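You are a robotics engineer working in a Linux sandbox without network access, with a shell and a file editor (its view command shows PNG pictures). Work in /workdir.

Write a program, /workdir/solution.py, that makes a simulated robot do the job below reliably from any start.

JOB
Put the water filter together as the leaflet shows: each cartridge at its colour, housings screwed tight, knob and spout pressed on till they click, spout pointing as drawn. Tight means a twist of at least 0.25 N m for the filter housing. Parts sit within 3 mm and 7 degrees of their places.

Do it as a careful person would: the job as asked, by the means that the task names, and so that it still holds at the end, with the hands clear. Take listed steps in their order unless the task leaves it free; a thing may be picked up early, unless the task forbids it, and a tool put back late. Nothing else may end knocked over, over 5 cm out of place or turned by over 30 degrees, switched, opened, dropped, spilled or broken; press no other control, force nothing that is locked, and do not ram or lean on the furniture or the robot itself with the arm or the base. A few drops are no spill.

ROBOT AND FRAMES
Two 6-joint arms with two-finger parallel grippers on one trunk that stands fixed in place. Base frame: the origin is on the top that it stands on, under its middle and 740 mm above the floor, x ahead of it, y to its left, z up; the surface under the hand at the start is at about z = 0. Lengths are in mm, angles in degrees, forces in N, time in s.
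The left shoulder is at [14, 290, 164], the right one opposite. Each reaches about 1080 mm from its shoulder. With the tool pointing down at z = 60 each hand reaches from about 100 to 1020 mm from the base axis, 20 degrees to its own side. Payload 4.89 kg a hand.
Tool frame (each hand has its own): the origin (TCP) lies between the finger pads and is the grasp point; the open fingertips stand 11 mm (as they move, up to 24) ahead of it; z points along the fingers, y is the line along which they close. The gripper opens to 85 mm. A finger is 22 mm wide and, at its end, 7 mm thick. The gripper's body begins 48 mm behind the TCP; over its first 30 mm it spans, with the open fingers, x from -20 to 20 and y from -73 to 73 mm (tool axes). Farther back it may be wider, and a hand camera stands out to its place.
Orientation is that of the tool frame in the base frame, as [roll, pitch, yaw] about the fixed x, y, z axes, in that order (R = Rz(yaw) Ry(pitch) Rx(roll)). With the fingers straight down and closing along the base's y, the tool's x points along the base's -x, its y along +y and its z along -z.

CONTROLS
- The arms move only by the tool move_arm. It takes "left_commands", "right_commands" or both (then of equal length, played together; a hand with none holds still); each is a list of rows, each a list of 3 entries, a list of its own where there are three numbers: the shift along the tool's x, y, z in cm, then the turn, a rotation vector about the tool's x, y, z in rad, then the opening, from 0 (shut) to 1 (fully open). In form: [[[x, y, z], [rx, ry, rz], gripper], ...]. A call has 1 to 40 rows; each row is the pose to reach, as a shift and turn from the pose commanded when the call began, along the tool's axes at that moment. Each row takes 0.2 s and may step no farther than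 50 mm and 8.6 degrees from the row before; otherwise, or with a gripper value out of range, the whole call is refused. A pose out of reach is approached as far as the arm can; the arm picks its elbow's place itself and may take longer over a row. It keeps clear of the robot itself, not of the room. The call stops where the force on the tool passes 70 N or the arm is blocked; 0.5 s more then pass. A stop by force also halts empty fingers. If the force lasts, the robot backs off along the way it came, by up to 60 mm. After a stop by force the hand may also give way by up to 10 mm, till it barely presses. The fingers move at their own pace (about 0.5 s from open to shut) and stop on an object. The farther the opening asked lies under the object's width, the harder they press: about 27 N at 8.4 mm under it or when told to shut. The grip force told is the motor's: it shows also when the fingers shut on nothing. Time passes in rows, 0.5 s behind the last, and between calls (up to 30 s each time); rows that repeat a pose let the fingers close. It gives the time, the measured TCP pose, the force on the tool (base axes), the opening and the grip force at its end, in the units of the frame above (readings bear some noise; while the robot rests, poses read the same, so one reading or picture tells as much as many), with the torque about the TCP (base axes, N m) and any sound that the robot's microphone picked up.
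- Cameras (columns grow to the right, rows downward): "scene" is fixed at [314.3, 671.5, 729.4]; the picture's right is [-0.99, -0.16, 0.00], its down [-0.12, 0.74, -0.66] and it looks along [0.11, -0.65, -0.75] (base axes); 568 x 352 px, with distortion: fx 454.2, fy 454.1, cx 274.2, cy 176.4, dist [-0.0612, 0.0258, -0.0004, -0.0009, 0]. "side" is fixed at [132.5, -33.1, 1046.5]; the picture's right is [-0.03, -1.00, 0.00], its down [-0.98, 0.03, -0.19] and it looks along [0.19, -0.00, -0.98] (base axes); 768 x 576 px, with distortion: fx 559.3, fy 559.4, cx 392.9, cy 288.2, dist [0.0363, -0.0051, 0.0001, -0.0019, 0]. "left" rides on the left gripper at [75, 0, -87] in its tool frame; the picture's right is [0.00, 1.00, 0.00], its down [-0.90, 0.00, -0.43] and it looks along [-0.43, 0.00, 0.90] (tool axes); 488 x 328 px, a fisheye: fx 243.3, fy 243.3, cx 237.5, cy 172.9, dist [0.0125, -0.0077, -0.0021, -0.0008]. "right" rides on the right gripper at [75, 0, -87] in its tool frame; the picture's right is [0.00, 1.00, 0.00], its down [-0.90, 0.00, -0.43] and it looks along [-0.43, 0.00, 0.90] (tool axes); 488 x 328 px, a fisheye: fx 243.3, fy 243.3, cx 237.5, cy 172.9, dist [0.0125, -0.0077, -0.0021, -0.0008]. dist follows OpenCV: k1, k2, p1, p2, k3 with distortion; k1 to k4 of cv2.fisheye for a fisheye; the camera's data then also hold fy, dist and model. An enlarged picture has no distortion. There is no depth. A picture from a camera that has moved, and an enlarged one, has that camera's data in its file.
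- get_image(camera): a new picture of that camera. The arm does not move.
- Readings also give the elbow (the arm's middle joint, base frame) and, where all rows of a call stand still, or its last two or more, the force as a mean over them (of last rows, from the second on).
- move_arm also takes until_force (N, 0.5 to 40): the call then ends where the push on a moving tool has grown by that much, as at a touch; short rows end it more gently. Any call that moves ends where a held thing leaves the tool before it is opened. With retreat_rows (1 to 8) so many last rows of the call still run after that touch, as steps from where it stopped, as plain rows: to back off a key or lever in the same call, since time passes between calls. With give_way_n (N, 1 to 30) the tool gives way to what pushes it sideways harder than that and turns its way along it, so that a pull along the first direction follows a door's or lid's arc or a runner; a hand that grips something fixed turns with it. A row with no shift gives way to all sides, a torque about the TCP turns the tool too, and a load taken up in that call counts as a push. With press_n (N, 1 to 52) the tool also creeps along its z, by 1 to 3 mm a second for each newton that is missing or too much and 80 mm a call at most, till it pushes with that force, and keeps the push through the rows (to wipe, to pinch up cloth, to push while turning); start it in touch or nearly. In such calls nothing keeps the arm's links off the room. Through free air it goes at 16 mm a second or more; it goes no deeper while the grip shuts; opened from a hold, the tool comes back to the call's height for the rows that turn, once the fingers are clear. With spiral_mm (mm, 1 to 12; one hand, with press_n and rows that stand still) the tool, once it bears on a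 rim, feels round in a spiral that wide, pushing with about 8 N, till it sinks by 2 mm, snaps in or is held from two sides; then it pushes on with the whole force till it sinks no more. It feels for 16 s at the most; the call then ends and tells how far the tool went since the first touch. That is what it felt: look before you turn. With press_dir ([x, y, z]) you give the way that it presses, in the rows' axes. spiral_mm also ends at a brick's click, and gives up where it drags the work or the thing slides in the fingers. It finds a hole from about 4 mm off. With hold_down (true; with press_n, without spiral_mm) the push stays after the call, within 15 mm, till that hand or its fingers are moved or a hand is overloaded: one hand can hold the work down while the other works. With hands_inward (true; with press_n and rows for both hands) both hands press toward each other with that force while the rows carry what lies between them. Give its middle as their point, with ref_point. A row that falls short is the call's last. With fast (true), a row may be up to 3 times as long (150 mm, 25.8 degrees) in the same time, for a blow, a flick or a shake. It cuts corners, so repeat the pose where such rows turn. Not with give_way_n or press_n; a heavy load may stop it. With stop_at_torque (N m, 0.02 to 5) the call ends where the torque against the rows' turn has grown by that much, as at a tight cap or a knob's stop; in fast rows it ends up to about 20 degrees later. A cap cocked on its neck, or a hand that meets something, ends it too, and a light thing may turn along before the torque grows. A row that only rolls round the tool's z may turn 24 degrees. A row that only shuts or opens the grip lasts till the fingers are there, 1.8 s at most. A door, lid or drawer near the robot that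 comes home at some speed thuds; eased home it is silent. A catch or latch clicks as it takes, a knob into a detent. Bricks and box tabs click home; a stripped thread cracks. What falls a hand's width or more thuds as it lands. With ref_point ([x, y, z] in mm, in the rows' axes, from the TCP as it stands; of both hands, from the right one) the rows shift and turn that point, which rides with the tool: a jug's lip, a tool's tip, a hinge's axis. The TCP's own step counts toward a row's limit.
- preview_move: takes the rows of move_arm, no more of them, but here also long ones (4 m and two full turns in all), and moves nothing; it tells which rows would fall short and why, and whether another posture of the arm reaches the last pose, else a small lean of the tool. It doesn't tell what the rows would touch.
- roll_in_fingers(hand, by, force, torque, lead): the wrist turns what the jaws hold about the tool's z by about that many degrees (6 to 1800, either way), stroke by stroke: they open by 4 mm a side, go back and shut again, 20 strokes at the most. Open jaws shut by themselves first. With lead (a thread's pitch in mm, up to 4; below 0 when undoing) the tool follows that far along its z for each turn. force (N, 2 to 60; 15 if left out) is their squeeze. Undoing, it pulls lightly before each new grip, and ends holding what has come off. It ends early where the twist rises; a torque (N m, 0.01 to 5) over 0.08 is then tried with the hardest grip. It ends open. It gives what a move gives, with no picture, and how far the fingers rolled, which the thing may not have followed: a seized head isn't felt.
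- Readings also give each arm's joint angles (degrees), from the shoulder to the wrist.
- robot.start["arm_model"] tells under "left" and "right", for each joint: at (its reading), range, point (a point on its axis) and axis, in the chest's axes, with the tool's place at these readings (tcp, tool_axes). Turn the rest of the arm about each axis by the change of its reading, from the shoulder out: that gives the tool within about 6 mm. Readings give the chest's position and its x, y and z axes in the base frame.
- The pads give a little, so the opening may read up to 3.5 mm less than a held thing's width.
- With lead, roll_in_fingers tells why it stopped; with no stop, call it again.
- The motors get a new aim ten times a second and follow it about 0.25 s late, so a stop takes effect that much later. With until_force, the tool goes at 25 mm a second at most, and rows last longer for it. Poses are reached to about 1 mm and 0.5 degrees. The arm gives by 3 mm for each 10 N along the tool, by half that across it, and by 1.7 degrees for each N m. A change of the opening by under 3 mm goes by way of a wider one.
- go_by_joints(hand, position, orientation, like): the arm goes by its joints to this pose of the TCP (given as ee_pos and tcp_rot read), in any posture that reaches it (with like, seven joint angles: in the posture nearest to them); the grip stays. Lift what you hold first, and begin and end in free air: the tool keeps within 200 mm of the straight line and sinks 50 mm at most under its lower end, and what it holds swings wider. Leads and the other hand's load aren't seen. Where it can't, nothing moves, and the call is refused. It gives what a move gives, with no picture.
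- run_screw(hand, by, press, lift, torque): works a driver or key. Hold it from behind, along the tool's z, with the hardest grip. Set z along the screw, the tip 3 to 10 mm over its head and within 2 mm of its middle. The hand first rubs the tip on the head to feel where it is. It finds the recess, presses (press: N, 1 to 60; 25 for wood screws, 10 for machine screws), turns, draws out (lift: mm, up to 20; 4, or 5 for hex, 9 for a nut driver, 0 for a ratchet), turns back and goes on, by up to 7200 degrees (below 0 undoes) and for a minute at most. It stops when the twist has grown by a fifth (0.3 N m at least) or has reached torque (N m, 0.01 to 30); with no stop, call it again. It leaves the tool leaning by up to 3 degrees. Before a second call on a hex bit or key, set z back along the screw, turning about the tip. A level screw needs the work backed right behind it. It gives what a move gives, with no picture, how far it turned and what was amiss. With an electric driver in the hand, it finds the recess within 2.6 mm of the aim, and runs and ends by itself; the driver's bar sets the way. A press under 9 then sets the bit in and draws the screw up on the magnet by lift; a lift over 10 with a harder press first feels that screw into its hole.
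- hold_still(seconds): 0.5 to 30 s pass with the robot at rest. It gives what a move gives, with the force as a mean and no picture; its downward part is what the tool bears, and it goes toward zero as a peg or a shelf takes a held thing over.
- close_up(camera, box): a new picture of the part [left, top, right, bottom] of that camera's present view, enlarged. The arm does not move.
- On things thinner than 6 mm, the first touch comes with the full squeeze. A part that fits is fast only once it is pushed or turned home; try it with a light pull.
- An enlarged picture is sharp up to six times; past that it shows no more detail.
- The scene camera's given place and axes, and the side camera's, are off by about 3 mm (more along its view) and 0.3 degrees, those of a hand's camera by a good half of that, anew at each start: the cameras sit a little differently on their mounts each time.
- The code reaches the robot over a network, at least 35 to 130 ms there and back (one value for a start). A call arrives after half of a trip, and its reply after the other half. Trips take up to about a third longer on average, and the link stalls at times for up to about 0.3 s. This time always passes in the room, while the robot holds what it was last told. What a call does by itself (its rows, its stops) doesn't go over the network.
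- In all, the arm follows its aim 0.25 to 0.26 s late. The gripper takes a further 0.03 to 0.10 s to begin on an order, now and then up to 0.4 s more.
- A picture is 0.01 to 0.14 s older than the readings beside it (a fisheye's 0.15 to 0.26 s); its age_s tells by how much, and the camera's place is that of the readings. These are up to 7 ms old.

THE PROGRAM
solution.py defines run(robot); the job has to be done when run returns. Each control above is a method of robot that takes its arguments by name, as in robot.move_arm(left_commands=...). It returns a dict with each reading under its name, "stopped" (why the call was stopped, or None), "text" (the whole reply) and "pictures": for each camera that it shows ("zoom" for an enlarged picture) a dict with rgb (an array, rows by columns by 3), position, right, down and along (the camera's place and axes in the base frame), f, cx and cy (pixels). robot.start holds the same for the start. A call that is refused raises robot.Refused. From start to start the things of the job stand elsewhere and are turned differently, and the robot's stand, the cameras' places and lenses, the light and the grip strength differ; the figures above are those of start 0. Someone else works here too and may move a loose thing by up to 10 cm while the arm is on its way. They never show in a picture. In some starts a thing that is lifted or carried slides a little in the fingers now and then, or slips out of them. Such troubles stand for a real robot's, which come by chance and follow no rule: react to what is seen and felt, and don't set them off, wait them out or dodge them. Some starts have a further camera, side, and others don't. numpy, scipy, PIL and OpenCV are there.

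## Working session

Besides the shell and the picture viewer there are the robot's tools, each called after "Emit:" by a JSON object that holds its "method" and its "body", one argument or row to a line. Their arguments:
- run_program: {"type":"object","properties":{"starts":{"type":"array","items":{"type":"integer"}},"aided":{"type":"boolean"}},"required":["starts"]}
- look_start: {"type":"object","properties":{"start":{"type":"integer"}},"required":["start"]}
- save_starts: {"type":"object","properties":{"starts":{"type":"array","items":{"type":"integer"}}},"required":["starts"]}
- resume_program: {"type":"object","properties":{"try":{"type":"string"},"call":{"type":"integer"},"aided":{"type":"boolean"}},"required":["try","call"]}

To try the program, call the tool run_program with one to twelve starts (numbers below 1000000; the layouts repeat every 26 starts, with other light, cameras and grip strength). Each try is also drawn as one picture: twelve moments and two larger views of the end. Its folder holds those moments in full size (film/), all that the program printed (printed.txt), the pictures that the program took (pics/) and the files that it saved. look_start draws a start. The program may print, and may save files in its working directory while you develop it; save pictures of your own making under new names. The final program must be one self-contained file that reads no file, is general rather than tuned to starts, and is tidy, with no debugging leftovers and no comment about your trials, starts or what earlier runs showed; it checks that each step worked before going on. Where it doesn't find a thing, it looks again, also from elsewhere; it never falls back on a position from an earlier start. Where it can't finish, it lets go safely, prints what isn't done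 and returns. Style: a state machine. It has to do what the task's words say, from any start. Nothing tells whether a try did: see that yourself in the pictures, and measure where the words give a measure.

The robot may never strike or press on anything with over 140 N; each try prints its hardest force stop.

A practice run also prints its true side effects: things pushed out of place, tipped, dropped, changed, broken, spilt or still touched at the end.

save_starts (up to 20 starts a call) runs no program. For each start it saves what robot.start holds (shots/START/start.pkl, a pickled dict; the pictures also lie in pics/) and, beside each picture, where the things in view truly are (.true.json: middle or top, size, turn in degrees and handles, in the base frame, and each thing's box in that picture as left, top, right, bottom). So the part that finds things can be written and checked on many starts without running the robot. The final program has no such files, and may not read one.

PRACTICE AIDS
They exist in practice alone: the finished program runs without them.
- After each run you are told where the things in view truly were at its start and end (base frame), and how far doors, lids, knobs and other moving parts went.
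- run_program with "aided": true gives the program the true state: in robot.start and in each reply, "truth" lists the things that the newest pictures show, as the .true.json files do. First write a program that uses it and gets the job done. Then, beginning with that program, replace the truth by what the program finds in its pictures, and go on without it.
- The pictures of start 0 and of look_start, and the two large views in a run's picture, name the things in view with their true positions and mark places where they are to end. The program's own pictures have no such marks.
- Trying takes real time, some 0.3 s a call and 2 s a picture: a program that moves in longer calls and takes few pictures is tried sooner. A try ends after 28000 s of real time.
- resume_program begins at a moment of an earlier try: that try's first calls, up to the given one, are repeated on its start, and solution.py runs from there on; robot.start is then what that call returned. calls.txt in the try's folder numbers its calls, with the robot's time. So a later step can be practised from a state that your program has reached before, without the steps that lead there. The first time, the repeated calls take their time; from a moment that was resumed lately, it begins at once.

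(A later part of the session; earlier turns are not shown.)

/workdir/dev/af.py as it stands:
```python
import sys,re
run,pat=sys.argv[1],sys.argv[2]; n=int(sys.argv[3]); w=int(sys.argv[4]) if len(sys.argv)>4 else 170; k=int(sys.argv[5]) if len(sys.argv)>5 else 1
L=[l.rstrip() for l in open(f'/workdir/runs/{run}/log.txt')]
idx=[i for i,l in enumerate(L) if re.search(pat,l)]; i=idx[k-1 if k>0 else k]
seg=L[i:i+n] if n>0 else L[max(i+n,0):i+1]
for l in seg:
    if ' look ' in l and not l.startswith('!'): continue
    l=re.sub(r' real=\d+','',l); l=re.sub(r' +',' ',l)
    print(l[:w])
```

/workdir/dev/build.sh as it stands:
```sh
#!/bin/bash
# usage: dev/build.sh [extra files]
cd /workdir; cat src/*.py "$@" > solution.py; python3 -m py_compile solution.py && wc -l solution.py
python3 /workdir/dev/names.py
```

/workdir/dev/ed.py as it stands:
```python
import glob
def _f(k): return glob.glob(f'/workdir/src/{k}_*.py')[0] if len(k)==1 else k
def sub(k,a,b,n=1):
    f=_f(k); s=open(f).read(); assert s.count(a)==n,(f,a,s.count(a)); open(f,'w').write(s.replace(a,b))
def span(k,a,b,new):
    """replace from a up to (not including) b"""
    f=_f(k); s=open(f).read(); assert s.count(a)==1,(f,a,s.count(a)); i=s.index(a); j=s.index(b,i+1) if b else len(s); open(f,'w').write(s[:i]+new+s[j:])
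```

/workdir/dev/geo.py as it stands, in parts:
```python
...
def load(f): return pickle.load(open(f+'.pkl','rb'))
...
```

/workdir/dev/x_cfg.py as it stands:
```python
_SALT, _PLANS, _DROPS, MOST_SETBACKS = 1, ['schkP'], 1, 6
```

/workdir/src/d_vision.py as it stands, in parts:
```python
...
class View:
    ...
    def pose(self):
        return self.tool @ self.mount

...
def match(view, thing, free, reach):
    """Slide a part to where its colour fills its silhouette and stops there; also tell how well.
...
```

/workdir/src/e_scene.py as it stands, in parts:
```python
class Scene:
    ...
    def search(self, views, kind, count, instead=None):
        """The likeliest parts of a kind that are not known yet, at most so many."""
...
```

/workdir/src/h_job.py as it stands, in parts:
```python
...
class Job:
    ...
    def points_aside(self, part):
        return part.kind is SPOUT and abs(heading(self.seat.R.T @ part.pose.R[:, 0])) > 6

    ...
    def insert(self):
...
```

```bash
cd /workdir && python3 dev/af.py 029_start9 'AIM \[10' 26 190; cat > /tmp/q.py <<'EOF'
import re,glob,pickle,sys
for f in sorted(glob.glob('runs/029_*/')):
    V=pickle.load(open(f+'views.pkl','rb')); out=[]
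    import numpy as np
    for v in V:
        if v['done']==10:
            for k,p,R,s,held in v['fits']:
                t=[t for t in v['truth'] if t['name'].endswith('spout')]
                if k=='spout' and t: out.append('%s %.1f/%s'%(v['state'][:3],np.degrees(np.arctan2(R[1,0],R[0,0])),t[0].get('turn',t[0].get('yaw'))))
    print(f[14:-1],' | '.join(out))
EOF
python3 /tmp/q.py
```

```text
AIM [10 spout sb0] t=587 #247
 fit v50 spout holder sup 0.73 ev 54 at [ 457.2 -198.1 0. ] moved [-1.6 -0.6 0. ] turned 0.6 err [-0.8 -2.1 0. ] tilt 0.0/0 (1)
 fit v51 spout sup 0.40 ev 0 at [ 458.9 -199.4 19.6] moved [ 1.7 -1.4 -0.4] turned 89.2 err [ 0.6 -3.2 -0.8] tilt 1.0/1 yaw -89 (1)
GRASP [10 spout sb0] t=587 #250
 #251 r1 [456.6, -204.5, 195.9] [179.5, -0.9, 91.0] F [-0.1, -0.4, 0.2] Mz 0.0 gap 28.1
 #252 r10 {'until_force': 4} [458.3, -203.1, 148.1] [179.5, -0.9, 91.0] F [0.3, -0.1, 0.1] Mz -0.02 gap 28.1
 #253 r1 [458.2, -203.1, 148.2] [179.5, -0.9, 91.0] F [-0.1, 0.1, 0.5] Mz 0.02 gap 9.9
 #254 r4 [458.3, -204.1, 197.9] [179.5, -0.9, 91.0] F [0.3, -0.4, -0.3] Mz -0.01 gap 9.9
CARRY [10 spout sb0] t=594 #254
 #256 r6 [382.0, -63.2, 204.6] [179.5, 0.0, 90.4] F [2.5, -0.4, 0.2] Mz 0.02 gap 10.3
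ALIGN [10 spout sb0] t=596 #256
 fit v53 spout HELD sup 0.84 ev 120 at [390.2 -70.3 56.9] moved [-9.1 7.2 19. ] turned 4.8 err [-2.5 0.6 -1.6] tilt 5.1/5 (1)
 fit v52 base sup 0.89 ev 60 at [354.2 78.1 0. ] moved [0.3 0.2 0. ] turned 0.3 err [0.7 0.1 0. ] tilt 0.0/0 (1)
 #259 r2 [379.2, -64.5, 223.5] [-177.2, -3.7, 89.8] F [0.5, 0.6, -0.3] Mz 0.04 gap 10.3
 fit v55 spout HELD sup 0.82 ev 129 at [377.5 -63.5 75.5] moved [-1.4 -1.7 -0.2] turned 0.9 err [-1.7 0.2 -1.1] tilt 1.0/1 (1)
 fit v54 base sup 0.86 ev 64 at [354.7 78.1 0. ] moved [0.5 0. 0. ] turned 0.0 err [1.2 0.1 0. ] tilt 0.0/0 (1)
 #262 r1 [379.5, -63.7, 223.0] [-177.9, -4.6, 89.9] F [0.5, -1.0, -1.6] Mz 0.02 gap 10.3
 fit v57 spout HELD sup 0.85 ev 133 at [379.1 -60.5 74.9] moved [-0.1 -0.2 0.1] turned 0.2 err [-2. 1.1 -1.1] tilt 0.1/1 (1)
13 aim -62.9/-63.0 | ali -90.4/-90.0 | che -89.3/-90.0
15 aim -88.9/-88.0 | ali -90.5/-91.0 | che -91.7/-91.0
19 aim -72.8/-73.0 | ali -89.3/-89.0 | che -89.0/-89.0
20 aim -79.8/-79.0 | ali -89.6/-90.0 | ali -90.1/-90.0 | che -90.0/-90.0
24 aim -66.3/-67.0 | ali -90.4/-92.0 | ali -90.4/-92.0 | che -91.6/-92.0
41 aim -88.1/-88.0 | ali -89.1/-89.0 | che -89.8/-90.0
53 tra -98.5/-71.0 | tra 150.8/-71.0 | tra -175.5/-71.0 | tra 137.4/-71.0 | tra 8.5/-71.0 | tra 166.2/-71.0 | tra -70.7/-71.0 | aim -72.0/-71.0 | ali -90.4/-91.0 | che -90.6/-91.0
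58 aim -87.7/-87.0 | ali -90.7/-90.0 | ali -91.0/-91.0 | che -90.3/-91.0
73 aim -68.8/-68.0 | ali -89.5/-89.0 | ali -89.9/-90.0 | che -88.9/-90.0
76 aim -66.8/-67.0 | ali -91.5/-93.0 | che -92.5/-93.0
79 aim -71.5/-71.0 | ali -90.3/-91.0 | che -90.6/-91.0
9 aim -89.2/-89.0 | ali -90.0/-84.0 | ali -90.3/-85.0 | ali -90.3/-85.0 | che -86.5/-86.0
```

```bash
cd /workdir && python3 - <<'EOF'
import sys; sys.path.insert(0,'/workdir/dev')
from ed import *
sub('h','''part.pose.R[:, 0])) > 6''','''part.pose.R[:, 0])) > 5.5''')
EOF
echo "_SALT, _PLANS, _DROPS, MOST_SETBACKS = 2, ['SCHKP', 'sCHKP', 'scHKP', 'schKP'], 1, 8" > dev/x_cfg.py; dev/build.sh dev/debug.py dev/x_drop.py dev/x_cfg.py
```

```text
2276 solution.py
unused globals []
unused methods []
unknown attrs set()
```

Emit:
{"method": "run_program", "body": {
  "starts": [80,81,82,83,84,85,86,87,88,89,90,91],
  "aided": true
}}

```text
start 80: the program ran to its end; ended at 541 s after 328 calls; force stops 0; side effects: none; picture: runs/030_start80/film.png
truly, at the start (base frame, mm): filter seal middle [272.0, 210.0, 20.0], turned 61.0 degrees; sediment cartridge middle [435.0, 365.0, 45.0], turned -126.0 degrees; filter seal middle [235.0, 144.0, 20.0], turned 61.0 degrees; carbon cartridge middle [584.0, 423.0, 45.0], turned -154.0 degrees; filter seal middle [198.0, 79.0, 20.0], turned 61.0 degrees; mineral cartridge middle [293.0, 376.0, 45.0], turned 126.0 degrees; filter housing middle [247.0, -111.0, 59.0], turned 94.0 degrees; filter housing middle [367.0, -249.0, 59.0], turned 120.0 degrees; filter housing middle [375.0, -149.0, 59.0], turned 125.0 degrees; filter spout middle [549.0, -219.0, 101.0], turned -39.0 degrees; filter tap knob middle [306.0, -11.0, 12.0], turned 164.0 degrees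; water filter leaflet middle [638.0, 146.0, 133.0], turned -90.0 degrees; spout holder middle [526.0, -201.0, 23.0], turned -64.0 degrees; water filter base middle [413.0, 130.0, 32.0], turned -90.0 degrees; tall plate hoop middle [506.0, -480.0, 64.0], turned -90.0 degrees; tall plate hoop middle [464.0, -480.0, 64.0], turned -90.0 degrees
truly, at the end (base frame, mm): filter seal middle [404.0, 80.0, 33.0], turned 13.0 degrees; sediment cartridge middle [405.0, 251.0, 92.0], turned -124.0 degrees; filter seal middle [405.0, 165.0, 33.0], turned 16.0 degrees; carbon cartridge middle [405.0, 166.0, 92.0], turned -140.0 degrees; filter seal middle [405.0, 250.0, 33.0], turned 15.0 degrees; mineral cartridge middle [405.0, 81.0, 92.0], turned 125.0 degrees; filter housing middle [225.0, -148.0, 59.0], turned -62.0 degrees; filter housing middle [377.0, -260.0, 59.0], turned 115.0 degrees; filter housing middle [375.0, -149.0, 59.0], turned 125.0 degrees; filter spout middle [549.0, -219.0, 101.0], turned -39.0 degrees; filter tap knob middle [306.0, -11.0, 12.0], turned 164.0 degrees
plan scHKP
DROP housing [ 267. -133.   51.]
carry: dropped on purpose
align: the housing is not to be made out in the fingers
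align: the housing is not to be made out in the fingers
align: the housing is not to be made out in the fingers
align: the housing is not to be made out in the fingers
align: the housing is not to be made out in the fingers
align: the housing is not to be made out in the fingers
Not done: the housing at (-120, 0) on the base.
Not done: the housing at (-35, 0) on the base.
Not done: the housing at (50, 0) on the base.
Not done: the knob at (138, -28) on the base.
Not done: the spout at (138, 24) on the base.
t 541.4 real 993 calls 328

start 81: the program ran to its end; ended at 1013 s after 497 calls; force stops 0; side effects: none; picture: runs/030_start81/film.png
truly, at the start (base frame, mm): filter seal middle [209.0, 189.0, 20.0], turned 81.0 degrees; sediment cartridge middle [476.0, 439.0, 45.0], turned 20.0 degrees; filter seal middle [196.0, 115.0, 20.0], turned 81.0 degrees; carbon cartridge middle [463.0, 318.0, 45.0], turned -68.0 degrees; filter seal middle [184.0, 41.0, 20.0], turned 81.0 degrees; mineral cartridge middle [344.0, 313.0, 45.0], turned -95.0 degrees; filter housing middle [217.0, -166.0, 59.0], turned 51.0 degrees; filter housing middle [271.0, -305.0, 59.0], turned 21.0 degrees; filter housing middle [323.0, -177.0, 59.0], turned 79.0 degrees; filter spout middle [475.0, -278.0, 101.0], turned -71.0 degrees; filter tap knob middle [116.0, -45.0, 12.0], turned 155.0 degrees; water filter leaflet middle [619.0, 100.0, 133.0], turned -90.0 degrees; water filter base middle [363.0, 80.0, 32.0], turned -90.0 degrees; spout holder middle [466.0, -251.0, 23.0], turned -96.0 degrees; tall plate hoop middle [456.0, -530.0, 64.0], turned -90.0 degrees; tall plate hoop middle [414.0, -530.0, 64.0], turned -90.0 degrees
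truly, at the end (base frame, mm): filter seal middle [353.0, 29.0, 33.0], turned 8.0 degrees; sediment cartridge middle [350.0, 199.0, 92.0], turned 6.0 degrees; filter seal middle [350.0, 198.0, 33.0], turned 2.0 degrees; carbon cartridge middle [352.0, 114.0, 92.0], turned -67.0 degrees; filter seal middle [352.0, 113.0, 33.0], turned 156.0 degrees; mineral cartridge middle [353.0, 29.0, 92.0], turned -109.0 degrees; filter housing middle [350.0, 199.0, 93.0], turned 46.0 degrees; filter housing middle [353.0, 29.0, 93.0], turned 118.0 degrees; filter housing middle [352.0, 114.0, 93.0], turned 35.0 degrees; filter spout middle [379.0, -86.0, 114.0], turned -89.0 degrees; filter tap knob middle [327.0, -60.0, 47.0], turned -86.0 degrees
plan schKP
DROP knob [107. -58.  52.]
carry: dropped on purpose
DROP spout [ 457. -282.   69.]
carry: dropped on purpose
The water filter is assembled.
t 1013.2 real 1684 calls 497

start 82: the program ran to its end; ended at 1839 s after 955 calls; force stops 0; side effects: none; picture: runs/030_start82/film.png
truly, at the start (base frame, mm): filter seal middle [275.0, 312.0, 20.0], turned 90.0 degrees; sediment cartridge middle [450.0, 488.0, 45.0], turned 30.0 degrees; filter seal middle [275.0, 237.0, 20.0], turned 90.0 degrees; carbon cartridge middle [506.0, 386.0, 45.0], turned 169.0 degrees; filter seal middle [275.0, 162.0, 20.0], turned 90.0 degrees; mineral cartridge middle [440.0, 398.0, 45.0], turned 166.0 degrees; filter housing middle [203.0, -86.0, 59.0], turned -62.0 degrees; filter housing middle [296.0, -131.0, 59.0], turned 110.0 degrees; filter housing middle [383.0, -73.0, 59.0], turned -173.0 degrees; filter spout middle [581.0, -111.0, 101.0], turned -87.0 degrees; filter tap knob middle [265.0,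 10.0, 12.0], turned 170.0 degrees; water filter leaflet middle [663.0, 230.0, 133.0], turned -90.0 degrees; spout holder middle [580.0, -82.0, 23.0], turned -112.0 degrees; water filter base middle [413.0, 180.0, 32.0], turned -90.0 degrees; seal board middle [275.0, 237.0, 9.0], turned -90.0 degrees; tall plate hoop middle [506.0, -430.0, 64.0], turned -90.0 degrees
truly, at the end (base frame, mm): filter seal middle [402.0, 130.0, 33.0], turned 1.0 degrees; sediment cartridge middle [400.0, 299.0, 92.0], turned -64.0 degrees; filter seal middle [402.0, 215.0, 33.0], turned 166.0 degrees; carbon cartridge middle [402.0, 215.0, 92.0], turned 36.0 degrees; filter seal middle [400.0, 300.0, 33.0], turned 166.0 degrees; mineral cartridge middle [403.0, 130.0, 92.0], turned -150.0 degrees; filter housing middle [400.0, 300.0, 93.0], turned 18.0 degrees; filter housing middle [401.0, 215.0, 93.0], turned 11.0 degrees; filter housing middle [402.0, 130.0, 93.0], turned -46.0 degrees; filter spout middle [427.0, 15.0, 114.0], turned -89.0 degrees; filter tap knob middle [375.0, 42.0, 47.0], turned -39.0 degrees
plan sCHKP
DROP yellow cartridge [416. 341.  97.]
carry: dropped on purpose
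DROP black cartridge [515. 375.  50.]
carry: dropped on purpose
carry: the black cartridge slipped out of the fingers
DROP green cartridge [425. 415.  51.]
carry: dropped on purpose
grasp: the green cartridge slipped out of the fingers
DROP housing [336.  53. 171.]
carry: dropped on purpose
grasp: the housing slipped out of the fingers
DROP housing [398. -60.  49.]
carry: dropped on purpose
DROP housing [432.  12. 120.]
carry: dropped on purpose
DROP knob [362.  20.  90.]
carry: dropped on purpose
DROP spout [455.  46.  78.]
carry: dropped on purpose
align: the base is not where it was
The water filter is assembled.
t 1839.4 real 2897 calls 955

start 83: the program ran to its end; ended at 2102 s after 967 calls; force stops 0; side effects: none; picture: runs/030_start83/film.png
truly, at the start (base frame, mm): filter seal middle [203.0, 235.0, 20.0], turned 104.0 degrees; sediment cartridge middle [376.0, 409.0, 45.0], turned -38.0 degrees; filter seal middle [221.0, 162.0, 20.0], turned 104.0 degrees; carbon cartridge middle [400.0, 325.0, 45.0], turned 149.0 degrees; filter seal middle [239.0, 89.0, 20.0], turned 104.0 degrees; mineral cartridge middle [209.0, 323.0, 45.0], turned 82.0 degrees; filter housing middle [207.0, -190.0, 59.0], turned 105.0 degrees; filter housing middle [292.0, -286.0, 59.0], turned -2.0 degrees; filter housing middle [301.0, -156.0, 59.0], turned -72.0 degrees; filter spout middle [452.0, -258.0, 101.0], turned -100.0 degrees; filter tap knob middle [163.0, -45.0, 12.0], turned -90.0 degrees; water filter leaflet middle [598.0, 225.0, 133.0], turned -88.0 degrees; spout holder middle [457.0, -230.0, 23.0], turned -125.0 degrees; water filter base middle [363.0, 80.0, 32.0], turned -90.0 degrees; tall plate hoop middle [456.0, -530.0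, 64.0], turned -90.0 degrees; tall plate hoop middle [414.0, -530.0, 64.0], turned -90.0 degrees
truly, at the end (base frame, mm): filter seal middle [352.0, 26.0, 33.0], turned -1.0 degrees; sediment cartridge middle [353.0, 198.0, 92.0], turned -37.0 degrees; filter seal middle [352.0, 113.0, 33.0], turned 164.0 degrees; carbon cartridge middle [359.0, 510.0, 18.0], turned -171.0 degrees; filter seal middle [352.0, 197.0, 33.0], turned 163.0 degrees; mineral cartridge middle [353.0, 28.0, 92.0], turned 81.0 degrees; filter housing middle [353.0, 112.0, 93.0], turned -49.0 degrees; filter housing middle [352.0, 27.0, 93.0], turned -4.0 degrees; filter housing middle [353.0, 197.0, 93.0], turned 74.0 degrees; filter spout middle [314.0, -216.0, 9.0], turned -29.0 degrees; filter tap knob middle [324.0, -60.0, 47.0], turned 0.0 degrees
plan scHKP
DROP housing [364. 116. 192.]
carry: dropped on purpose
grasp: the fingers met something on their way to the housing
grasp: the fingers met something on their way to the housing
DROP housing [ 221. -199.   49.]
carry: dropped on purpose
DROP housing [ 296. -317.   51.]
carry: dropped on purpose
DROP knob [167. -56.  52.]
carry: dropped on purpose
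DROP spout [ 429. -152.   72.]
carry: dropped on purpose
align: the spout is not to be made out in the fingers
align: the spout is not to be made out in the fingers
align: the spout is not to be made out in the fingers
align: the spout is not to be made out in the fingers
align: the spout is not to be made out in the fingers
align: the spout is not to be made out in the fingers
align: the spout is not to be made out in the fingers
Not done: the spout at (138, 24) on the base.
t 2102.4 real 3459 calls 967

start 84: the program ran to its end; ended at 1509 s after 706 calls; force stops 0; side effects: none; picture: runs/030_start84/film.png
truly, at the start (base frame, mm): filter seal middle [139.0, 208.0, 20.0], turned 96.0 degrees; sediment cartridge middle [192.0, 506.0, 45.0], turned -105.0 degrees; filter seal middle [147.0, 133.0, 20.0], turned 96.0 degrees; carbon cartridge middle [351.0, 408.0, 45.0], turned -99.0 degrees; filter seal middle [155.0, 58.0, 20.0], turned 96.0 degrees; mineral cartridge middle [139.0, 315.0, 45.0], turned -156.0 degrees; filter housing middle [112.0, -161.0, 59.0], turned -129.0 degrees; filter housing middle [209.0, -284.0, 59.0], turned -155.0 degrees; filter housing middle [266.0, -188.0, 59.0], turned 162.0 degrees; filter spout middle [386.0, -210.0, 101.0], turned -87.0 degrees; filter tap knob middle [170.0, -21.0, 12.0], turned -61.0 degrees; water filter leaflet middle [560.0, 40.0, 133.0], turned -93.0 degrees; spout holder middle [385.0, -181.0, 23.0], turned -112.0 degrees; water filter base middle [313.0, 80.0, 32.0], turned -90.0 degrees; tall plate hoop middle [406.0, -530.0, 64.0], turned -90.0 degrees; tall plate hoop middle [364.0, -530.0, 64.0], turned -90.0 degrees
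truly, at the end (base frame, mm): filter seal middle [304.0, 30.0, 33.0], turned 9.0 degrees; sediment cartridge middle [197.0, 189.0, 18.0], turned 175.0 degrees; filter seal middle [303.0, 114.0, 33.0], turned 156.0 degrees; carbon cartridge middle [303.0, 114.0, 92.0], turned -101.0 degrees; filter seal middle [302.0, 199.0, 33.0], turned 147.0 degrees; mineral cartridge middle [304.0, 30.0, 92.0], turned 100.0 degrees; filter housing middle [303.0, 114.0, 93.0], turned 17.0 degrees; filter housing middle [303.0, 29.0, 93.0], turned -117.0 degrees; filter housing middle [303.0, 199.0, 93.0], turned -131.0 degrees; filter spout middle [328.0, -86.0, 114.0], turned -89.0 degrees; filter tap knob middle [276.0, -59.0, 47.0], turned 25.0 degrees
plan scHKP
DROP housing [300. 187. 154.]
carry: dropped on purpose
insert: the housing does not pass over the cartridge
insert: the housing does not pass over the cartridge
insert: the housing does not pass over the cartridge
insert: the housing does not pass over the cartridge
DROP housing [ 128. -163.   49.]
carry: dropped on purpose
DROP housing [ 189. -300.   50.]
carry: dropped on purpose
DROP knob [171. -29.  49.]
carry: dropped on purpose
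DROP spout [ 347. -129.   73.]
carry: dropped on purpose
The water filter is assembled.
t 1508.5 real 2557 calls 706

start 85: the program ran to its end; ended at 1643 s after 878 calls; force stops 0; side effects: none; picture: runs/030_start85/film.png
truly, at the start (base frame, mm): filter seal middle [259.0, 277.0, 20.0], turned 94.0 degrees; sediment cartridge middle [339.0, 529.0, 45.0], turned 56.0 degrees; filter seal middle [264.0, 203.0, 20.0], turned 94.0 degrees; carbon cartridge middle [499.0, 406.0, 45.0], turned -95.0 degrees; filter seal middle [268.0, 128.0, 20.0], turned 94.0 degrees; mineral cartridge middle [297.0, 401.0, 45.0], turned 172.0 degrees; filter housing middle [281.0, -13.0, 59.0], turned -94.0 degrees; filter housing middle [305.0, -150.0, 59.0], turned 136.0 degrees; filter housing middle [409.0, -55.0, 59.0], turned 91.0 degrees; filter spout middle [522.0, -175.0, 101.0], turned -87.0 degrees; filter tap knob middle [269.0, 51.0, 12.0], turned 118.0 degrees; water filter leaflet middle [630.0, 152.0, 133.0], turned -85.0 degrees; spout holder middle [520.0, -146.0, 23.0], turned -112.0 degrees; water filter base middle [413.0, 180.0, 32.0], turned -90.0 degrees; tall plate hoop middle [506.0, -430.0, 64.0], turned -90.0 degrees; tall plate hoop middle [464.0, -430.0, 64.0], turned -90.0 degrees
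truly, at the end (base frame, mm): filter seal middle [400.0, 216.0, 33.0], turned -175.0 degrees; sediment cartridge middle [401.0, 300.0, 92.0], turned 105.0 degrees; filter seal middle [400.0, 300.0, 33.0], turned 0.0 degrees; carbon cartridge middle [401.0, 215.0, 92.0], turned 136.0 degrees; filter seal middle [399.0, 130.0, 33.0], turned 167.0 degrees; mineral cartridge middle [400.0, 130.0, 92.0], turned 124.0 degrees; filter housing middle [401.0, 300.0, 93.0], turned -78.0 degrees; filter housing middle [400.0, 215.0, 93.0], turned 157.0 degrees; filter housing middle [400.0, 130.0, 93.0], turned 174.0 degrees; filter spout middle [423.0, 14.0, 114.0], turned -90.0 degrees; filter tap knob middle [371.0, 42.0, 47.0], turned 135.0 degrees
plan SCHKP
DROP seal [308. 155.  77.]
carry: dropped on purpose
DROP seal [255. 275.  66.]
carry: dropped on purpose
DROP seal [295. 145.  59.]
carry: dropped on purpose
DROP yellow cartridge [420. 349. 109.]
carry: dropped on purpose
DROP black cartridge [488. 411.  49.]
carry: dropped on purpose
DROP green cartridge [398. 140.  80.]
carry: dropped on purpose
DROP housing [404. 307. 152.]
carry: dropped on purpose
aim: the housing is not where it was seen
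DROP housing [414. 198. 185.]
carry: dropped on purpose
DROP housing [495. 194.  94.]
carry: dropped on purpose
DROP knob [335.  54.  83.]
carry: dropped on purpose
DROP spout [509. -43.  75.]
carry: dropped on purpose
The water filter is assembled.
t 1642.7 real 2641 calls 878

start 86: the program ran to its end; ended at 1856 s after 946 calls; force stops 0; side effects: none; picture: runs/030_start86/film.png
truly, at the start (base frame, mm): filter seal middle [258.0, 195.0, 20.0], turned 73.0 degrees; sediment cartridge middle [477.0, 363.0, 45.0], turned -105.0 degrees; filter seal middle [237.0, 123.0, 20.0], turned 73.0 degrees; carbon cartridge middle [522.0, 202.0, 45.0], turned 154.0 degrees; filter seal middle [215.0, 51.0, 20.0], turned 73.0 degrees; mineral cartridge middle [307.0, 357.0, 45.0], turned 30.0 degrees; filter housing middle [131.0, -65.0, 59.0], turned 70.0 degrees; filter housing middle [431.0, -293.0, 59.0], turned -35.0 degrees; filter housing middle [386.0, -106.0, 59.0], turned 121.0 degrees; filter spout middle [574.0, -204.0, 101.0], turned -73.0 degrees; filter tap knob middle [230.0, -39.0, 12.0], turned 59.0 degrees; spout holder middle [565.0, -177.0, 23.0], turned -98.0 degrees; tall plate hoop middle [506.0, -480.0, 64.0], turned -90.0 degrees; tall plate hoop middle [464.0, -480.0, 64.0], turned -90.0 degrees; water filter leaflet middle [666.0, 119.0, 133.0], turned -91.0 degrees; tall plate hoop middle [422.0, -480.0, 64.0], turned -90.0 degrees
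truly, at the end (base frame, mm): filter seal middle [403.0, 81.0, 33.0], turned 12.0 degrees; sediment cartridge middle [402.0, 251.0, 92.0], turned 126.0 degrees; filter seal middle [401.0, 250.0, 33.0], turned 13.0 degrees; carbon cartridge middle [403.0, 166.0, 92.0], turned -81.0 degrees; filter seal middle [403.0, 167.0, 33.0], turned 164.0 degrees; mineral cartridge middle [404.0, 81.0, 92.0], turned 34.0 degrees; filter housing middle [402.0, 251.0, 93.0], turned -42.0 degrees; filter housing middle [403.0, 81.0, 93.0], turned 77.0 degrees; filter housing middle [403.0, 166.0, 93.0], turned 133.0 degrees; filter spout middle [429.0, -35.0, 114.0], turned -89.0 degrees; filter tap knob middle [376.0, -8.0, 47.0], turned -90.0 degrees
plan sCHKP
carry: the yellow cartridge slipped out of the fingers
DROP black cartridge [501. 202.  49.]
carry: dropped on purpose
carry: the black cartridge slipped out of the fingers
DROP green cartridge [295. 351.  47.]
carry: dropped on purpose
grasp: the fingers met something on their way to the green cartridge
grasp: the housing slipped out of the fingers
DROP housing [291. 115. 148.]
carry: dropped on purpose
DROP housing [ 375. -110.   47.]
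carry: dropped on purpose
DROP housing [ 419. -292.   47.]
carry: dropped on purpose
DROP knob [ 147. -129.   58.]
carry: dropped on purpose
DROP spout [ 557. -151.   73.]
carry: dropped on purpose
inspect: the spout is not where it seemed to be
The water filter is assembled.
t 1856.2 real 2985 calls 946

start 87: the program ran to its end; ended at 1256 s after 611 calls; force stops 0; side effects: none; picture: runs/030_start87/film.png
truly, at the start (base frame, mm): filter seal middle [209.0, 188.0, 20.0], turned 78.0 degrees; sediment cartridge middle [474.0, 353.0, 45.0], turned 133.0 degrees; filter seal middle [194.0, 115.0, 20.0], turned 78.0 degrees; carbon cartridge middle [380.0, 315.0, 45.0], turned -133.0 degrees; filter seal middle [178.0, 41.0, 20.0], turned 78.0 degrees; mineral cartridge middle [297.0, 349.0, 45.0], turned 6.0 degrees; filter housing middle [255.0, -201.0, 59.0], turned 42.0 degrees; filter housing middle [317.0, -345.0, 59.0], turned -178.0 degrees; filter housing middle [352.0, -150.0, 59.0], turned 87.0 degrees; filter spout middle [458.0, -225.0, 101.0], turned -89.0 degrees; filter tap knob middle [89.0, 48.0, 12.0], turned 81.0 degrees; water filter leaflet middle [619.0, 100.0, 133.0], turned -90.0 degrees; spout holder middle [458.0, -196.0, 23.0], turned -114.0 degrees; water filter base middle [363.0, 80.0, 32.0], turned -90.0 degrees
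truly, at the end (base frame, mm): filter seal middle [353.0, 30.0, 33.0], turned 22.0 degrees; sediment cartridge middle [356.0, 199.0, 92.0], turned 117.0 degrees; filter seal middle [355.0, 199.0, 33.0], turned 17.0 degrees; carbon cartridge middle [355.0, 114.0, 92.0], turned -148.0 degrees; filter seal middle [355.0, 115.0, 33.0], turned 168.0 degrees; mineral cartridge middle [354.0, 30.0, 92.0], turned 6.0 degrees; filter housing middle [355.0, 200.0, 93.0], turned 34.0 degrees; filter housing middle [353.0, 30.0, 93.0], turned 142.0 degrees; filter housing middle [354.0, 115.0, 93.0], turned 50.0 degrees; filter spout middle [428.0, -190.0, 17.0], turned -108.0 degrees; filter tap knob middle [325.0, -58.0, 47.0], turned -103.0 degrees
plan schKP
DROP knob [86. 53. 89.]
carry: dropped on purpose
DROP spout [423. -84.  75.]
carry: dropped on purpose
inspect: the spout is not where it seemed to be
aim: the spout is not where it was seen
aim: the spout is not where it was seen
inspect: the spout is not where it seemed to be
inspect: the spout is not where it seemed to be
aim: the spout is not where it was seen
aim: the spout is not where it was seen
choose: no hand can reach the spout
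Not done: the spout at (138, 24) on the base.
t 1256.3 real 2113 calls 611

start 88: the program ran to its end; ended at 938 s after 443 calls; force stops 0; side effects: none; picture: runs/030_start88/film.png
truly, at the start (base frame, mm): filter seal middle [223.0, 73.0, 20.0], turned 107.0 degrees; sediment cartridge middle [419.0, 291.0, 45.0], turned 78.0 degrees; filter seal middle [244.0, 2.0, 20.0], turned 107.0 degrees; carbon cartridge middle [512.0, 155.0, 45.0], turned -149.0 degrees; filter seal middle [266.0, -70.0, 20.0], turned 107.0 degrees; mineral cartridge middle [284.0, 223.0, 45.0], turned -140.0 degrees; filter housing middle [277.0, -325.0, 59.0], turned 88.0 degrees; filter housing middle [414.0, -326.0, 59.0], turned 33.0 degrees; filter housing middle [365.0, -204.0, 59.0], turned 70.0 degrees; filter spout middle [520.0, -342.0, 101.0], turned -93.0 degrees; filter tap knob middle [276.0, -211.0, 12.0], turned 77.0 degrees; tall plate hoop middle [506.0, -580.0, 64.0], turned -90.0 degrees; tall plate hoop middle [464.0, -580.0, 64.0], turned -90.0 degrees; tall plate hoop middle [422.0, -580.0, 64.0], turned -90.0 degrees; spout holder middle [521.0, -313.0, 23.0], turned -118.0 degrees; water filter leaflet middle [657.0, 49.0, 133.0], turned -88.0 degrees
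truly, at the end (base frame, mm): filter seal middle [405.0, 150.0, 33.0], turned 166.0 degrees; sediment cartridge middle [405.0, 150.0, 92.0], turned 61.0 degrees; filter seal middle [403.0, 64.0, 33.0], turned 167.0 degrees; carbon cartridge middle [404.0, 65.0, 92.0], turned -150.0 degrees; filter seal middle [403.0, -20.0, 33.0], turned 167.0 degrees; mineral cartridge middle [403.0, -20.0, 92.0], turned -144.0 degrees; filter housing middle [404.0, 64.0, 93.0], turned 119.0 degrees; filter housing middle [403.0, -21.0, 93.0], turned 52.0 degrees; filter housing middle [405.0, 149.0, 93.0], turned 60.0 degrees; filter spout middle [424.0, -136.0, 114.0], turned -93.0 degrees; filter tap knob middle [374.0, -108.0, 47.0], turned -142.0 degrees
plan schKP
DROP knob [ 381. -110.   64.]
carry: dropped on purpose
DROP spout [ 467. -213.   71.]
carry: dropped on purpose
The water filter is assembled.
t 937.7 real 1582 calls 443

start 89: the program ran to its end; ended at 690 s after 384 calls; force stops 0; side effects: none; picture: runs/030_start89/film.png
truly, at the start (base frame, mm): filter seal middle [242.0, 171.0, 20.0], turned 87.0 degrees; sediment cartridge middle [264.0, 372.0, 45.0], turned 95.0 degrees; filter seal middle [238.0, 96.0, 20.0], turned 87.0 degrees; carbon cartridge middle [476.0, 298.0, 45.0], turned -81.0 degrees; filter seal middle [234.0, 21.0, 20.0], turned 87.0 degrees; mineral cartridge middle [248.0, 300.0, 45.0], turned -45.0 degrees; filter housing middle [282.0, -129.0, 59.0], turned 170.0 degrees; filter housing middle [361.0, -337.0, 59.0], turned 94.0 degrees; filter housing middle [402.0, -134.0, 59.0], turned 178.0 degrees; filter spout middle [591.0, -243.0, 101.0], turned -73.0 degrees; filter tap knob middle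 [256.0, -55.0, 12.0], turned 75.0 degrees; spout holder middle [583.0, -215.0, 23.0], turned -98.0 degrees; water filter leaflet middle [637.0, 71.0, 133.0], turned -91.0 degrees; tall plate hoop middle [506.0, -530.0, 64.0], turned -90.0 degrees; tall plate hoop middle [464.0, -530.0, 64.0], turned -90.0 degrees; tall plate hoop middle [422.0, -530.0, 64.0], turned -90.0 degrees
truly, at the end (base frame, mm): filter seal middle [397.0, 102.0, 44.0], turned 98.0 degrees; sediment cartridge middle [264.0, 372.0, 45.0], turned 95.0 degrees; filter seal middle [386.0, 442.0, 2.0], turned -99.0 degrees; carbon cartridge middle [476.0, 298.0, 45.0], turned -81.0 degrees; filter seal middle [405.0, 200.0, 33.0], turned 11.0 degrees; mineral cartridge middle [248.0, 300.0, 45.0], turned -45.0 degrees; filter housing middle [282.0, -129.0, 59.0], turned 170.0 degrees; filter housing middle [361.0, -337.0, 59.0], turned 94.0 degrees; filter housing middle [402.0, -134.0, 59.0], turned 178.0 degrees; filter spout middle [591.0, -243.0, 101.0], turned -73.0 degrees; filter tap knob middle [256.0, -55.0, 12.0], turned 75.0 degrees
plan SCHKP
DROP seal [272. 109.  77.]
carry: dropped on purpose
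DROP seal [405. 110.  78.]
carry: dropped on purpose
grasp: the fingers did not close on the seal
align: the seal slipped out of the fingers
insert: the seal does not find its seat
insert: the seal does not find its seat
insert: the seal does not find its seat
Not done: the seal at (-35, 0) on the base.
Not done: the seal at (50, 0) on the base.
Not done: the yellow cartridge at (-120, 0) on the base.
Not done: the black cartridge at (-35, 0) on the base.
Not done: the green cartridge at (50, 0) on the base.
Not done: the housing at (-120, 0) on the base.
Not done: the housing at (-35, 0) on the base.
Not done: the housing at (50, 0) on the base.
Not done: the knob at (138, -28) on the base.
Not done: the spout at (138, 24) on the base.
t 690.1 real 1247 calls 384

start 90: the program ran to its end; ended at 1947 s after 1029 calls; force stops 0; side effects: none; picture: runs/030_start90/film.png
truly, at the start (base frame, mm): filter seal middle [259.0, 165.0, 20.0], turned 90.0 degrees; sediment cartridge middle [443.0, 408.0, 45.0], turned -102.0 degrees; filter seal middle [259.0, 90.0, 20.0], turned 90.0 degrees; carbon cartridge middle [380.0, 296.0, 45.0], turned -99.0 degrees; filter seal middle [258.0, 15.0, 20.0], turned 90.0 degrees; mineral cartridge middle [266.0, 315.0, 45.0], turned -30.0 degrees; filter housing middle [190.0, -183.0, 59.0], turned -116.0 degrees; filter housing middle [308.0, -323.0, 59.0], turned 70.0 degrees; filter housing middle [297.0, -202.0, 59.0], turned -107.0 degrees; filter spout middle [615.0, -304.0, 101.0], turned -62.0 degrees; filter tap knob middle [188.0, -6.0, 12.0], turned 116.0 degrees; spout holder middle [602.0, -278.0, 23.0], turned -87.0 degrees; water filter leaflet middle [631.0, 13.0, 133.0], turned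 -101.0 degrees; tall plate hoop middle [506.0, -580.0, 64.0], turned -90.0 degrees; tall plate hoop middle [464.0, -580.0, 64.0], turned -90.0 degrees; tall plate hoop middle [422.0, -580.0, 64.0], turned -90.0 degrees
truly, at the end (base frame, mm): filter seal middle [405.0, -20.0, 33.0], turned 14.0 degrees; sediment cartridge middle [405.0, 150.0, 92.0], turned -120.0 degrees; filter seal middle [405.0, 151.0, 33.0], turned 15.0 degrees; carbon cartridge middle [398.0, 71.0, 95.0], turned 30.0 degrees; filter seal middle [405.0, 65.0, 33.0], turned 165.0 degrees; mineral cartridge middle [405.0, -20.0, 92.0], turned 177.0 degrees; filter housing middle [190.0, -183.0, 59.0], turned -116.0 degrees; filter housing middle [308.0, -323.0, 59.0], turned 70.0 degrees; filter housing middle [385.0, 312.0, 59.0], turned 120.0 degrees; filter spout middle [615.0, -304.0, 101.0], turned -62.0 degrees; filter tap knob middle [188.0, -6.0, 12.0], turned 116.0 degrees
plan sCHKP
DROP yellow cartridge [394. 159.  80.]
carry: dropped on purpose
DROP black cartridge [370. 318.  51.]
carry: dropped on purpose
DROP green cartridge [393. 119. 191.]
carry: dropped on purpose
DROP housing [421.   6. 167.]
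carry: dropped on purpose
grasp: the fingers met something on their way to the housing
grasp: the fingers met something on their way to the housing
grasp: the fingers met something on their way to the housing
grasp: the fingers met something on their way to the housing
grasp: the fingers met something on their way to the housing
grasp: the fingers met something on their way to the housing
grasp: the fingers met something on their way to the housing
Not done: the housing at (-120, 0) on the base.
Not done: the housing at (-35, 0) on the base.
Not done: the housing at (50, 0) on the base.
Not done: the knob at (138, -28) on the base.
Not done: the spout at (138, 24) on the base.
t 1947.0 real 3039 calls 1029

start 91: the program ran to its end; ended at 1914 s after 970 calls; force stops 0; side effects: none; picture: runs/030_start91/film.png
truly, at the start (base frame, mm): filter seal middle [186.0, 204.0, 20.0], turned 110.0 degrees; sediment cartridge middle [453.0, 360.0, 45.0], turned 151.0 degrees; filter seal middle [211.0, 133.0, 20.0], turned 110.0 degrees; carbon cartridge middle [470.0, 180.0, 45.0], turned 17.0 degrees; filter seal middle [236.0, 62.0, 20.0], turned 110.0 degrees; mineral cartridge middle [275.0, 310.0, 45.0], turned 159.0 degrees; filter housing middle [165.0, -157.0, 59.0], turned -131.0 degrees; filter housing middle [311.0, -251.0, 59.0], turned -14.0 degrees; filter housing middle [372.0, -145.0, 59.0], turned 93.0 degrees; filter spout middle [498.0, -207.0, 101.0], turned -63.0 degrees; filter tap knob middle [244.0, -55.0, 12.0], turned 123.0 degrees; spout holder middle [485.0, -181.0, 23.0], turned -88.0 degrees; water filter leaflet middle [619.0, 100.0, 133.0], turned -90.0 degrees; water filter base middle [363.0, 80.0,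 32.0], turned -90.0 degrees; tall plate hoop middle [456.0, -530.0, 64.0], turned -90.0 degrees; tall plate hoop middle [414.0, -530.0, 64.0], turned -90.0 degrees
truly, at the end (base frame, mm): filter seal middle [352.0, 30.0, 33.0], turned 169.0 degrees; sediment cartridge middle [354.0, 199.0, 92.0], turned 19.0 degrees; filter seal middle [353.0, 114.0, 33.0], turned 168.0 degrees; carbon cartridge middle [353.0, 114.0, 92.0], turned 77.0 degrees; filter seal middle [354.0, 199.0, 33.0], turned 169.0 degrees; mineral cartridge middle [353.0, 29.0, 92.0], turned -39.0 degrees; filter housing middle [353.0, 114.0, 93.0], turned 4.0 degrees; filter housing middle [353.0, 199.0, 93.0], turned 145.0 degrees; filter housing middle [353.0, 29.0, 93.0], turned 144.0 degrees; filter spout middle [289.0, -133.0, 24.0], turned 155.0 degrees; filter tap knob middle [324.0, -58.0, 47.0], turned 30.0 degrees
plan sCHKP
DROP yellow cartridge [436. 361.  48.]
carry: dropped on purpose
DROP black cartridge [428. 171.  69.]
carry: dropped on purpose
DROP green cartridge [338. 223. 160.]
carry: dropped on purpose
DROP housing [ 310. -245.   49.]
carry: dropped on purpose
DROP housing [ 173. -165.   89.]
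carry: dropped on purpose
DROP housing [ 357. -125.   51.]
carry: dropped on purpose
DROP knob [292. -61.  77.]
carry: dropped on purpose
DROP spout [352. -56.  76.]
carry: dropped on purpose
shove: no hand can reach the spout
inspect: the spout is not where it seemed to be
inspect: no camera gets a close look at what seems to be the spout
trace: no spout is to be seen
trace: no spout is to be seen
trace: no spout is to be seen
trace: no spout is to be seen
aim: the spout is not where it was seen
Not done: the spout at (138, 24) on the base.
t 1913.6 real 3058 calls 970
```

```bash
cd /workdir && cat > dev/ev.py <<'EOF'
import sys,re
run,pat=sys.argv[1],sys.argv[2]; n=int(sys.argv[3]); k=int(sys.argv[4]) if len(sys.argv)>4 else 1
L=[l.rstrip() for l in open(f'/workdir/runs/{run}/log.txt')]
i=[i for i,l in enumerate(L) if re.search(pat,l)][k-1]; c=0; st=''
for l in L[i:]:
    m=re.match(r'([A-Z_]+) \[',l)
    if m: st=m[1][:4]; continue
    if re.search(r'^DROP|^!!!|grasp (left|right)|parts |hole v',l) or (' fit ' in l and st!='SURV' and not re.search('base|board|holder',l)):
        l=re.sub(r' +',' ',l); l=re.sub(r' ev -?\d+| moved \[[^]]*\]| turned [\d.]+|Setback | \(\d+\)','',l); l=re.sub(r'(\d)\.\d+(?=[ \]/])',lambda m:m[0] if 'sup' in l[max(m.start()-4,0):m.start()] else m[1],l)
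        print(st,l[:120]); c+=1
        if c>=n: break
EOF
for r in 90 80; do echo == $r; python3 dev/ev.py 030_start$r 'DROP housing' 17; done; echo == 89; python3 dev/ev.py 030_start89 'DROP seal' 30 2
```

```text
== 90
 DROP housing at [421. 5 167. ] row 7 of 10
 !!! carry dropped on purpose
INSP  fit v148 housing sup 0.42 at [485 -53 27] err [ 0 -0 -0] tilt 90/90
INSP  parts [ 192. -181. 59.] tilt 0 axis 0; [ 310. -322. 58.] tilt 0 axis 0; [499. 4. 27.] tilt 90 axis 77
CHOO  grasp left UPRIGHT slant 0 cost 150 [508 46 39]
AIM  fit v149 housing sup 0.42 at [484 -52 27] err [ 0 0 -0] tilt 90/90
GRAS !!! grasp the fingers met something on their way to the housing
CHOO  grasp left UPRIGHT slant 0 cost 180 [508 46 39]
AIM  fit v158 housing sup 0.39 at [484 -52 27] err [ 0 0 -0] tilt 90/90
GRAS !!! grasp the fingers met something on their way to the housing
INSP  fit v170 housing sup 0.35 at [485 -52 28. ] err [0 0 1. ] tilt 90/90
INSP  parts [ 192. -181. 59.] tilt 0 axis 0; [ 310. -322. 58.] tilt 0 axis 0; [499. 4. 28.] tilt 90 axis 77
CHOO  grasp left UPRIGHT slant 20 cost 157 [510. 51 42]
AIM  fit v171 housing sup 0.36 at [486 -53 28. ] err [ 1 -0 1. ] tilt 90/90
GRAS !!! grasp the fingers met something on their way to the housing
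CHOO  grasp left UPRIGHT slant 20 cost 162 [510 51 42]
AIM  fit v180 housing sup 0.41 at [484 -53 28. ] err [ 0 -0 1. ] tilt 90/90
== 80
 DROP housing at [ 267 -133 50] row 0 of 13
 !!! carry dropped on purpose
INSP  fit v43 housing sup 0.61 at [ 274 -129 25] err [ 0 0 -1. ] tilt 89/90
INSP  parts [ 373. -144. 58.] tilt 0 axis 0; [ 366. -252. 58.] tilt 0 axis 0; [ 314. -173. 26.] tilt 90 axis -47
CHOO  grasp right ON_SIDE slant 1 cost 21 [ 284 -140 30]
INSP  fit v48 housing sup 0.37 at [ 346 -208 27] err [-6 7 -0] tilt 91/90
INSP  parts [ 373. -144. 58.] tilt 0 axis 0; [ 366. -252. 58.] tilt 0 axis 0; [ 307. -165. 26.] tilt 91 axis 132
CHOO  grasp right UPRIGHT slant 31 cost 111 [ 276 -131 29]
AIM  fit v49 housing sup 0.23 at [ 346 -211 27] err [-6 5 -0] tilt 91/90
INSP  fit v53 housing sup 0.53 at [ 223 -148 8] err [-0 0 7] tilt 0/180
INSP  parts [ 373. -144. 58.] tilt 0 axis 0; [ 366. -252. 58.] tilt 0 axis 0; [ 225. -148. 68.] tilt 0 axis 120
CHOO  grasp right SEAT slant 0 cost 14 [ 225. -147 116]
AIM  fit v54 housing sup 0.43 at [ 225 -148. 9] err [0 0 8] tilt 0/180
ALIG  fit v55 housing HELD sup 0.23 at [404 249 144] err [ 3 -0 1] tilt 2/179
ALIG !!! align the housing is not to be made out in the fingers
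ALIG  fit v56 housing HELD sup 0.22 at [407 250 144] err [ 3 -0 1] tilt 1/180
ALIG !!! align the housing is not to be made out in the fingers
== 89
 DROP seal at [404 110 78] row 10 of 10
 !!! carry dropped on purpose
CHOO  grasp right SEAT slant 0 cost 31 [404 114 58]
AIM  fit v37 seal sup 0.29 at [403. 113 42] err [-1. 4. 0] tilt 0/23
GRAS !!! grasp the fingers did not close on the seal
CHOO  grasp right SEAT slant 0 cost 30 [404 112 63]
AIM  fit v47 seal sup 0.44 at [402 107 47] err [-1 -1 5] tilt 0/23
ALIG  fit v48 seal HELD sup 0.93 at [408 114 73] err [-0 0 0] tilt 20/22
ALIG !!! align the seal slipped out of the fingers
INSP  parts [260. 112. 18.] tilt 26 axis -4; [403. 111. 33.] tilt 0 axis 0
CHOO  grasp right SEAT slant 25 cost 112 [266 116 33]
AIM  fit v52 seal sup 0.97 at [260 112 15] err [ 1 0 -0. ] tilt 26/28
ALIG  fit v53 seal HELD sup 0.81 at [406 114 77] err [ 0 -0 0] tilt 0/1
INSE !!! insert the seal does not find its seat
ALIG  fit v54 seal HELD sup 0.75 at [404 113 79] err [ 0 -0 1] tilt 1/2
INSE !!! insert the seal does not find its seat
ALIG  fit v59 seal HELD sup 0.74 at [403 113 80] err [ 0 -0 1] tilt 0/1
INSE !!! insert the seal does not find its seat
INSP  fit v63 seal sup 0.89 at [385. 400 0] err [-0. -0 0] tilt 1/0
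INSP  parts [403. 111. 33.] tilt 0 axis 0; [385. 400. 3.] tilt 1 axis -98
CHOO  grasp left UPRIGHT slant 1 cost 76 [384 399 20]
AIM  fit v64 seal sup 0.97 at [385 400 0] err [ 0 -0 0] tilt 1/0
INSP  fit v68 seal sup 0.93 at [384 439 1. ] err [ 0 -0 1] tilt 2/0
INSP  parts [403. 111. 33.] tilt 0 axis 0; [384. 440. 3.] tilt 0 axis 176
CHOO  grasp left UPRIGHT slant 0 cost 64 [384. 439 20]
AIM  fit v69 seal sup 0.93 at [385 439 0] err [ 1 -0 0] tilt 0/0
INSP  fit v73 seal sup 0.96 at [386 439 0] err [-0 -0 1. ] tilt 0/0
INSP  parts [403. 111. 33.] tilt 0 axis 0; [387. 439. 3.] tilt 1 axis -121
CHOO  grasp left UPRIGHT slant 1 cost 65 [386 439. 21]
AIM  fit v74 seal sup 0.81 at [386 440 0] err [-0 0 1. ] tilt 0/0
```

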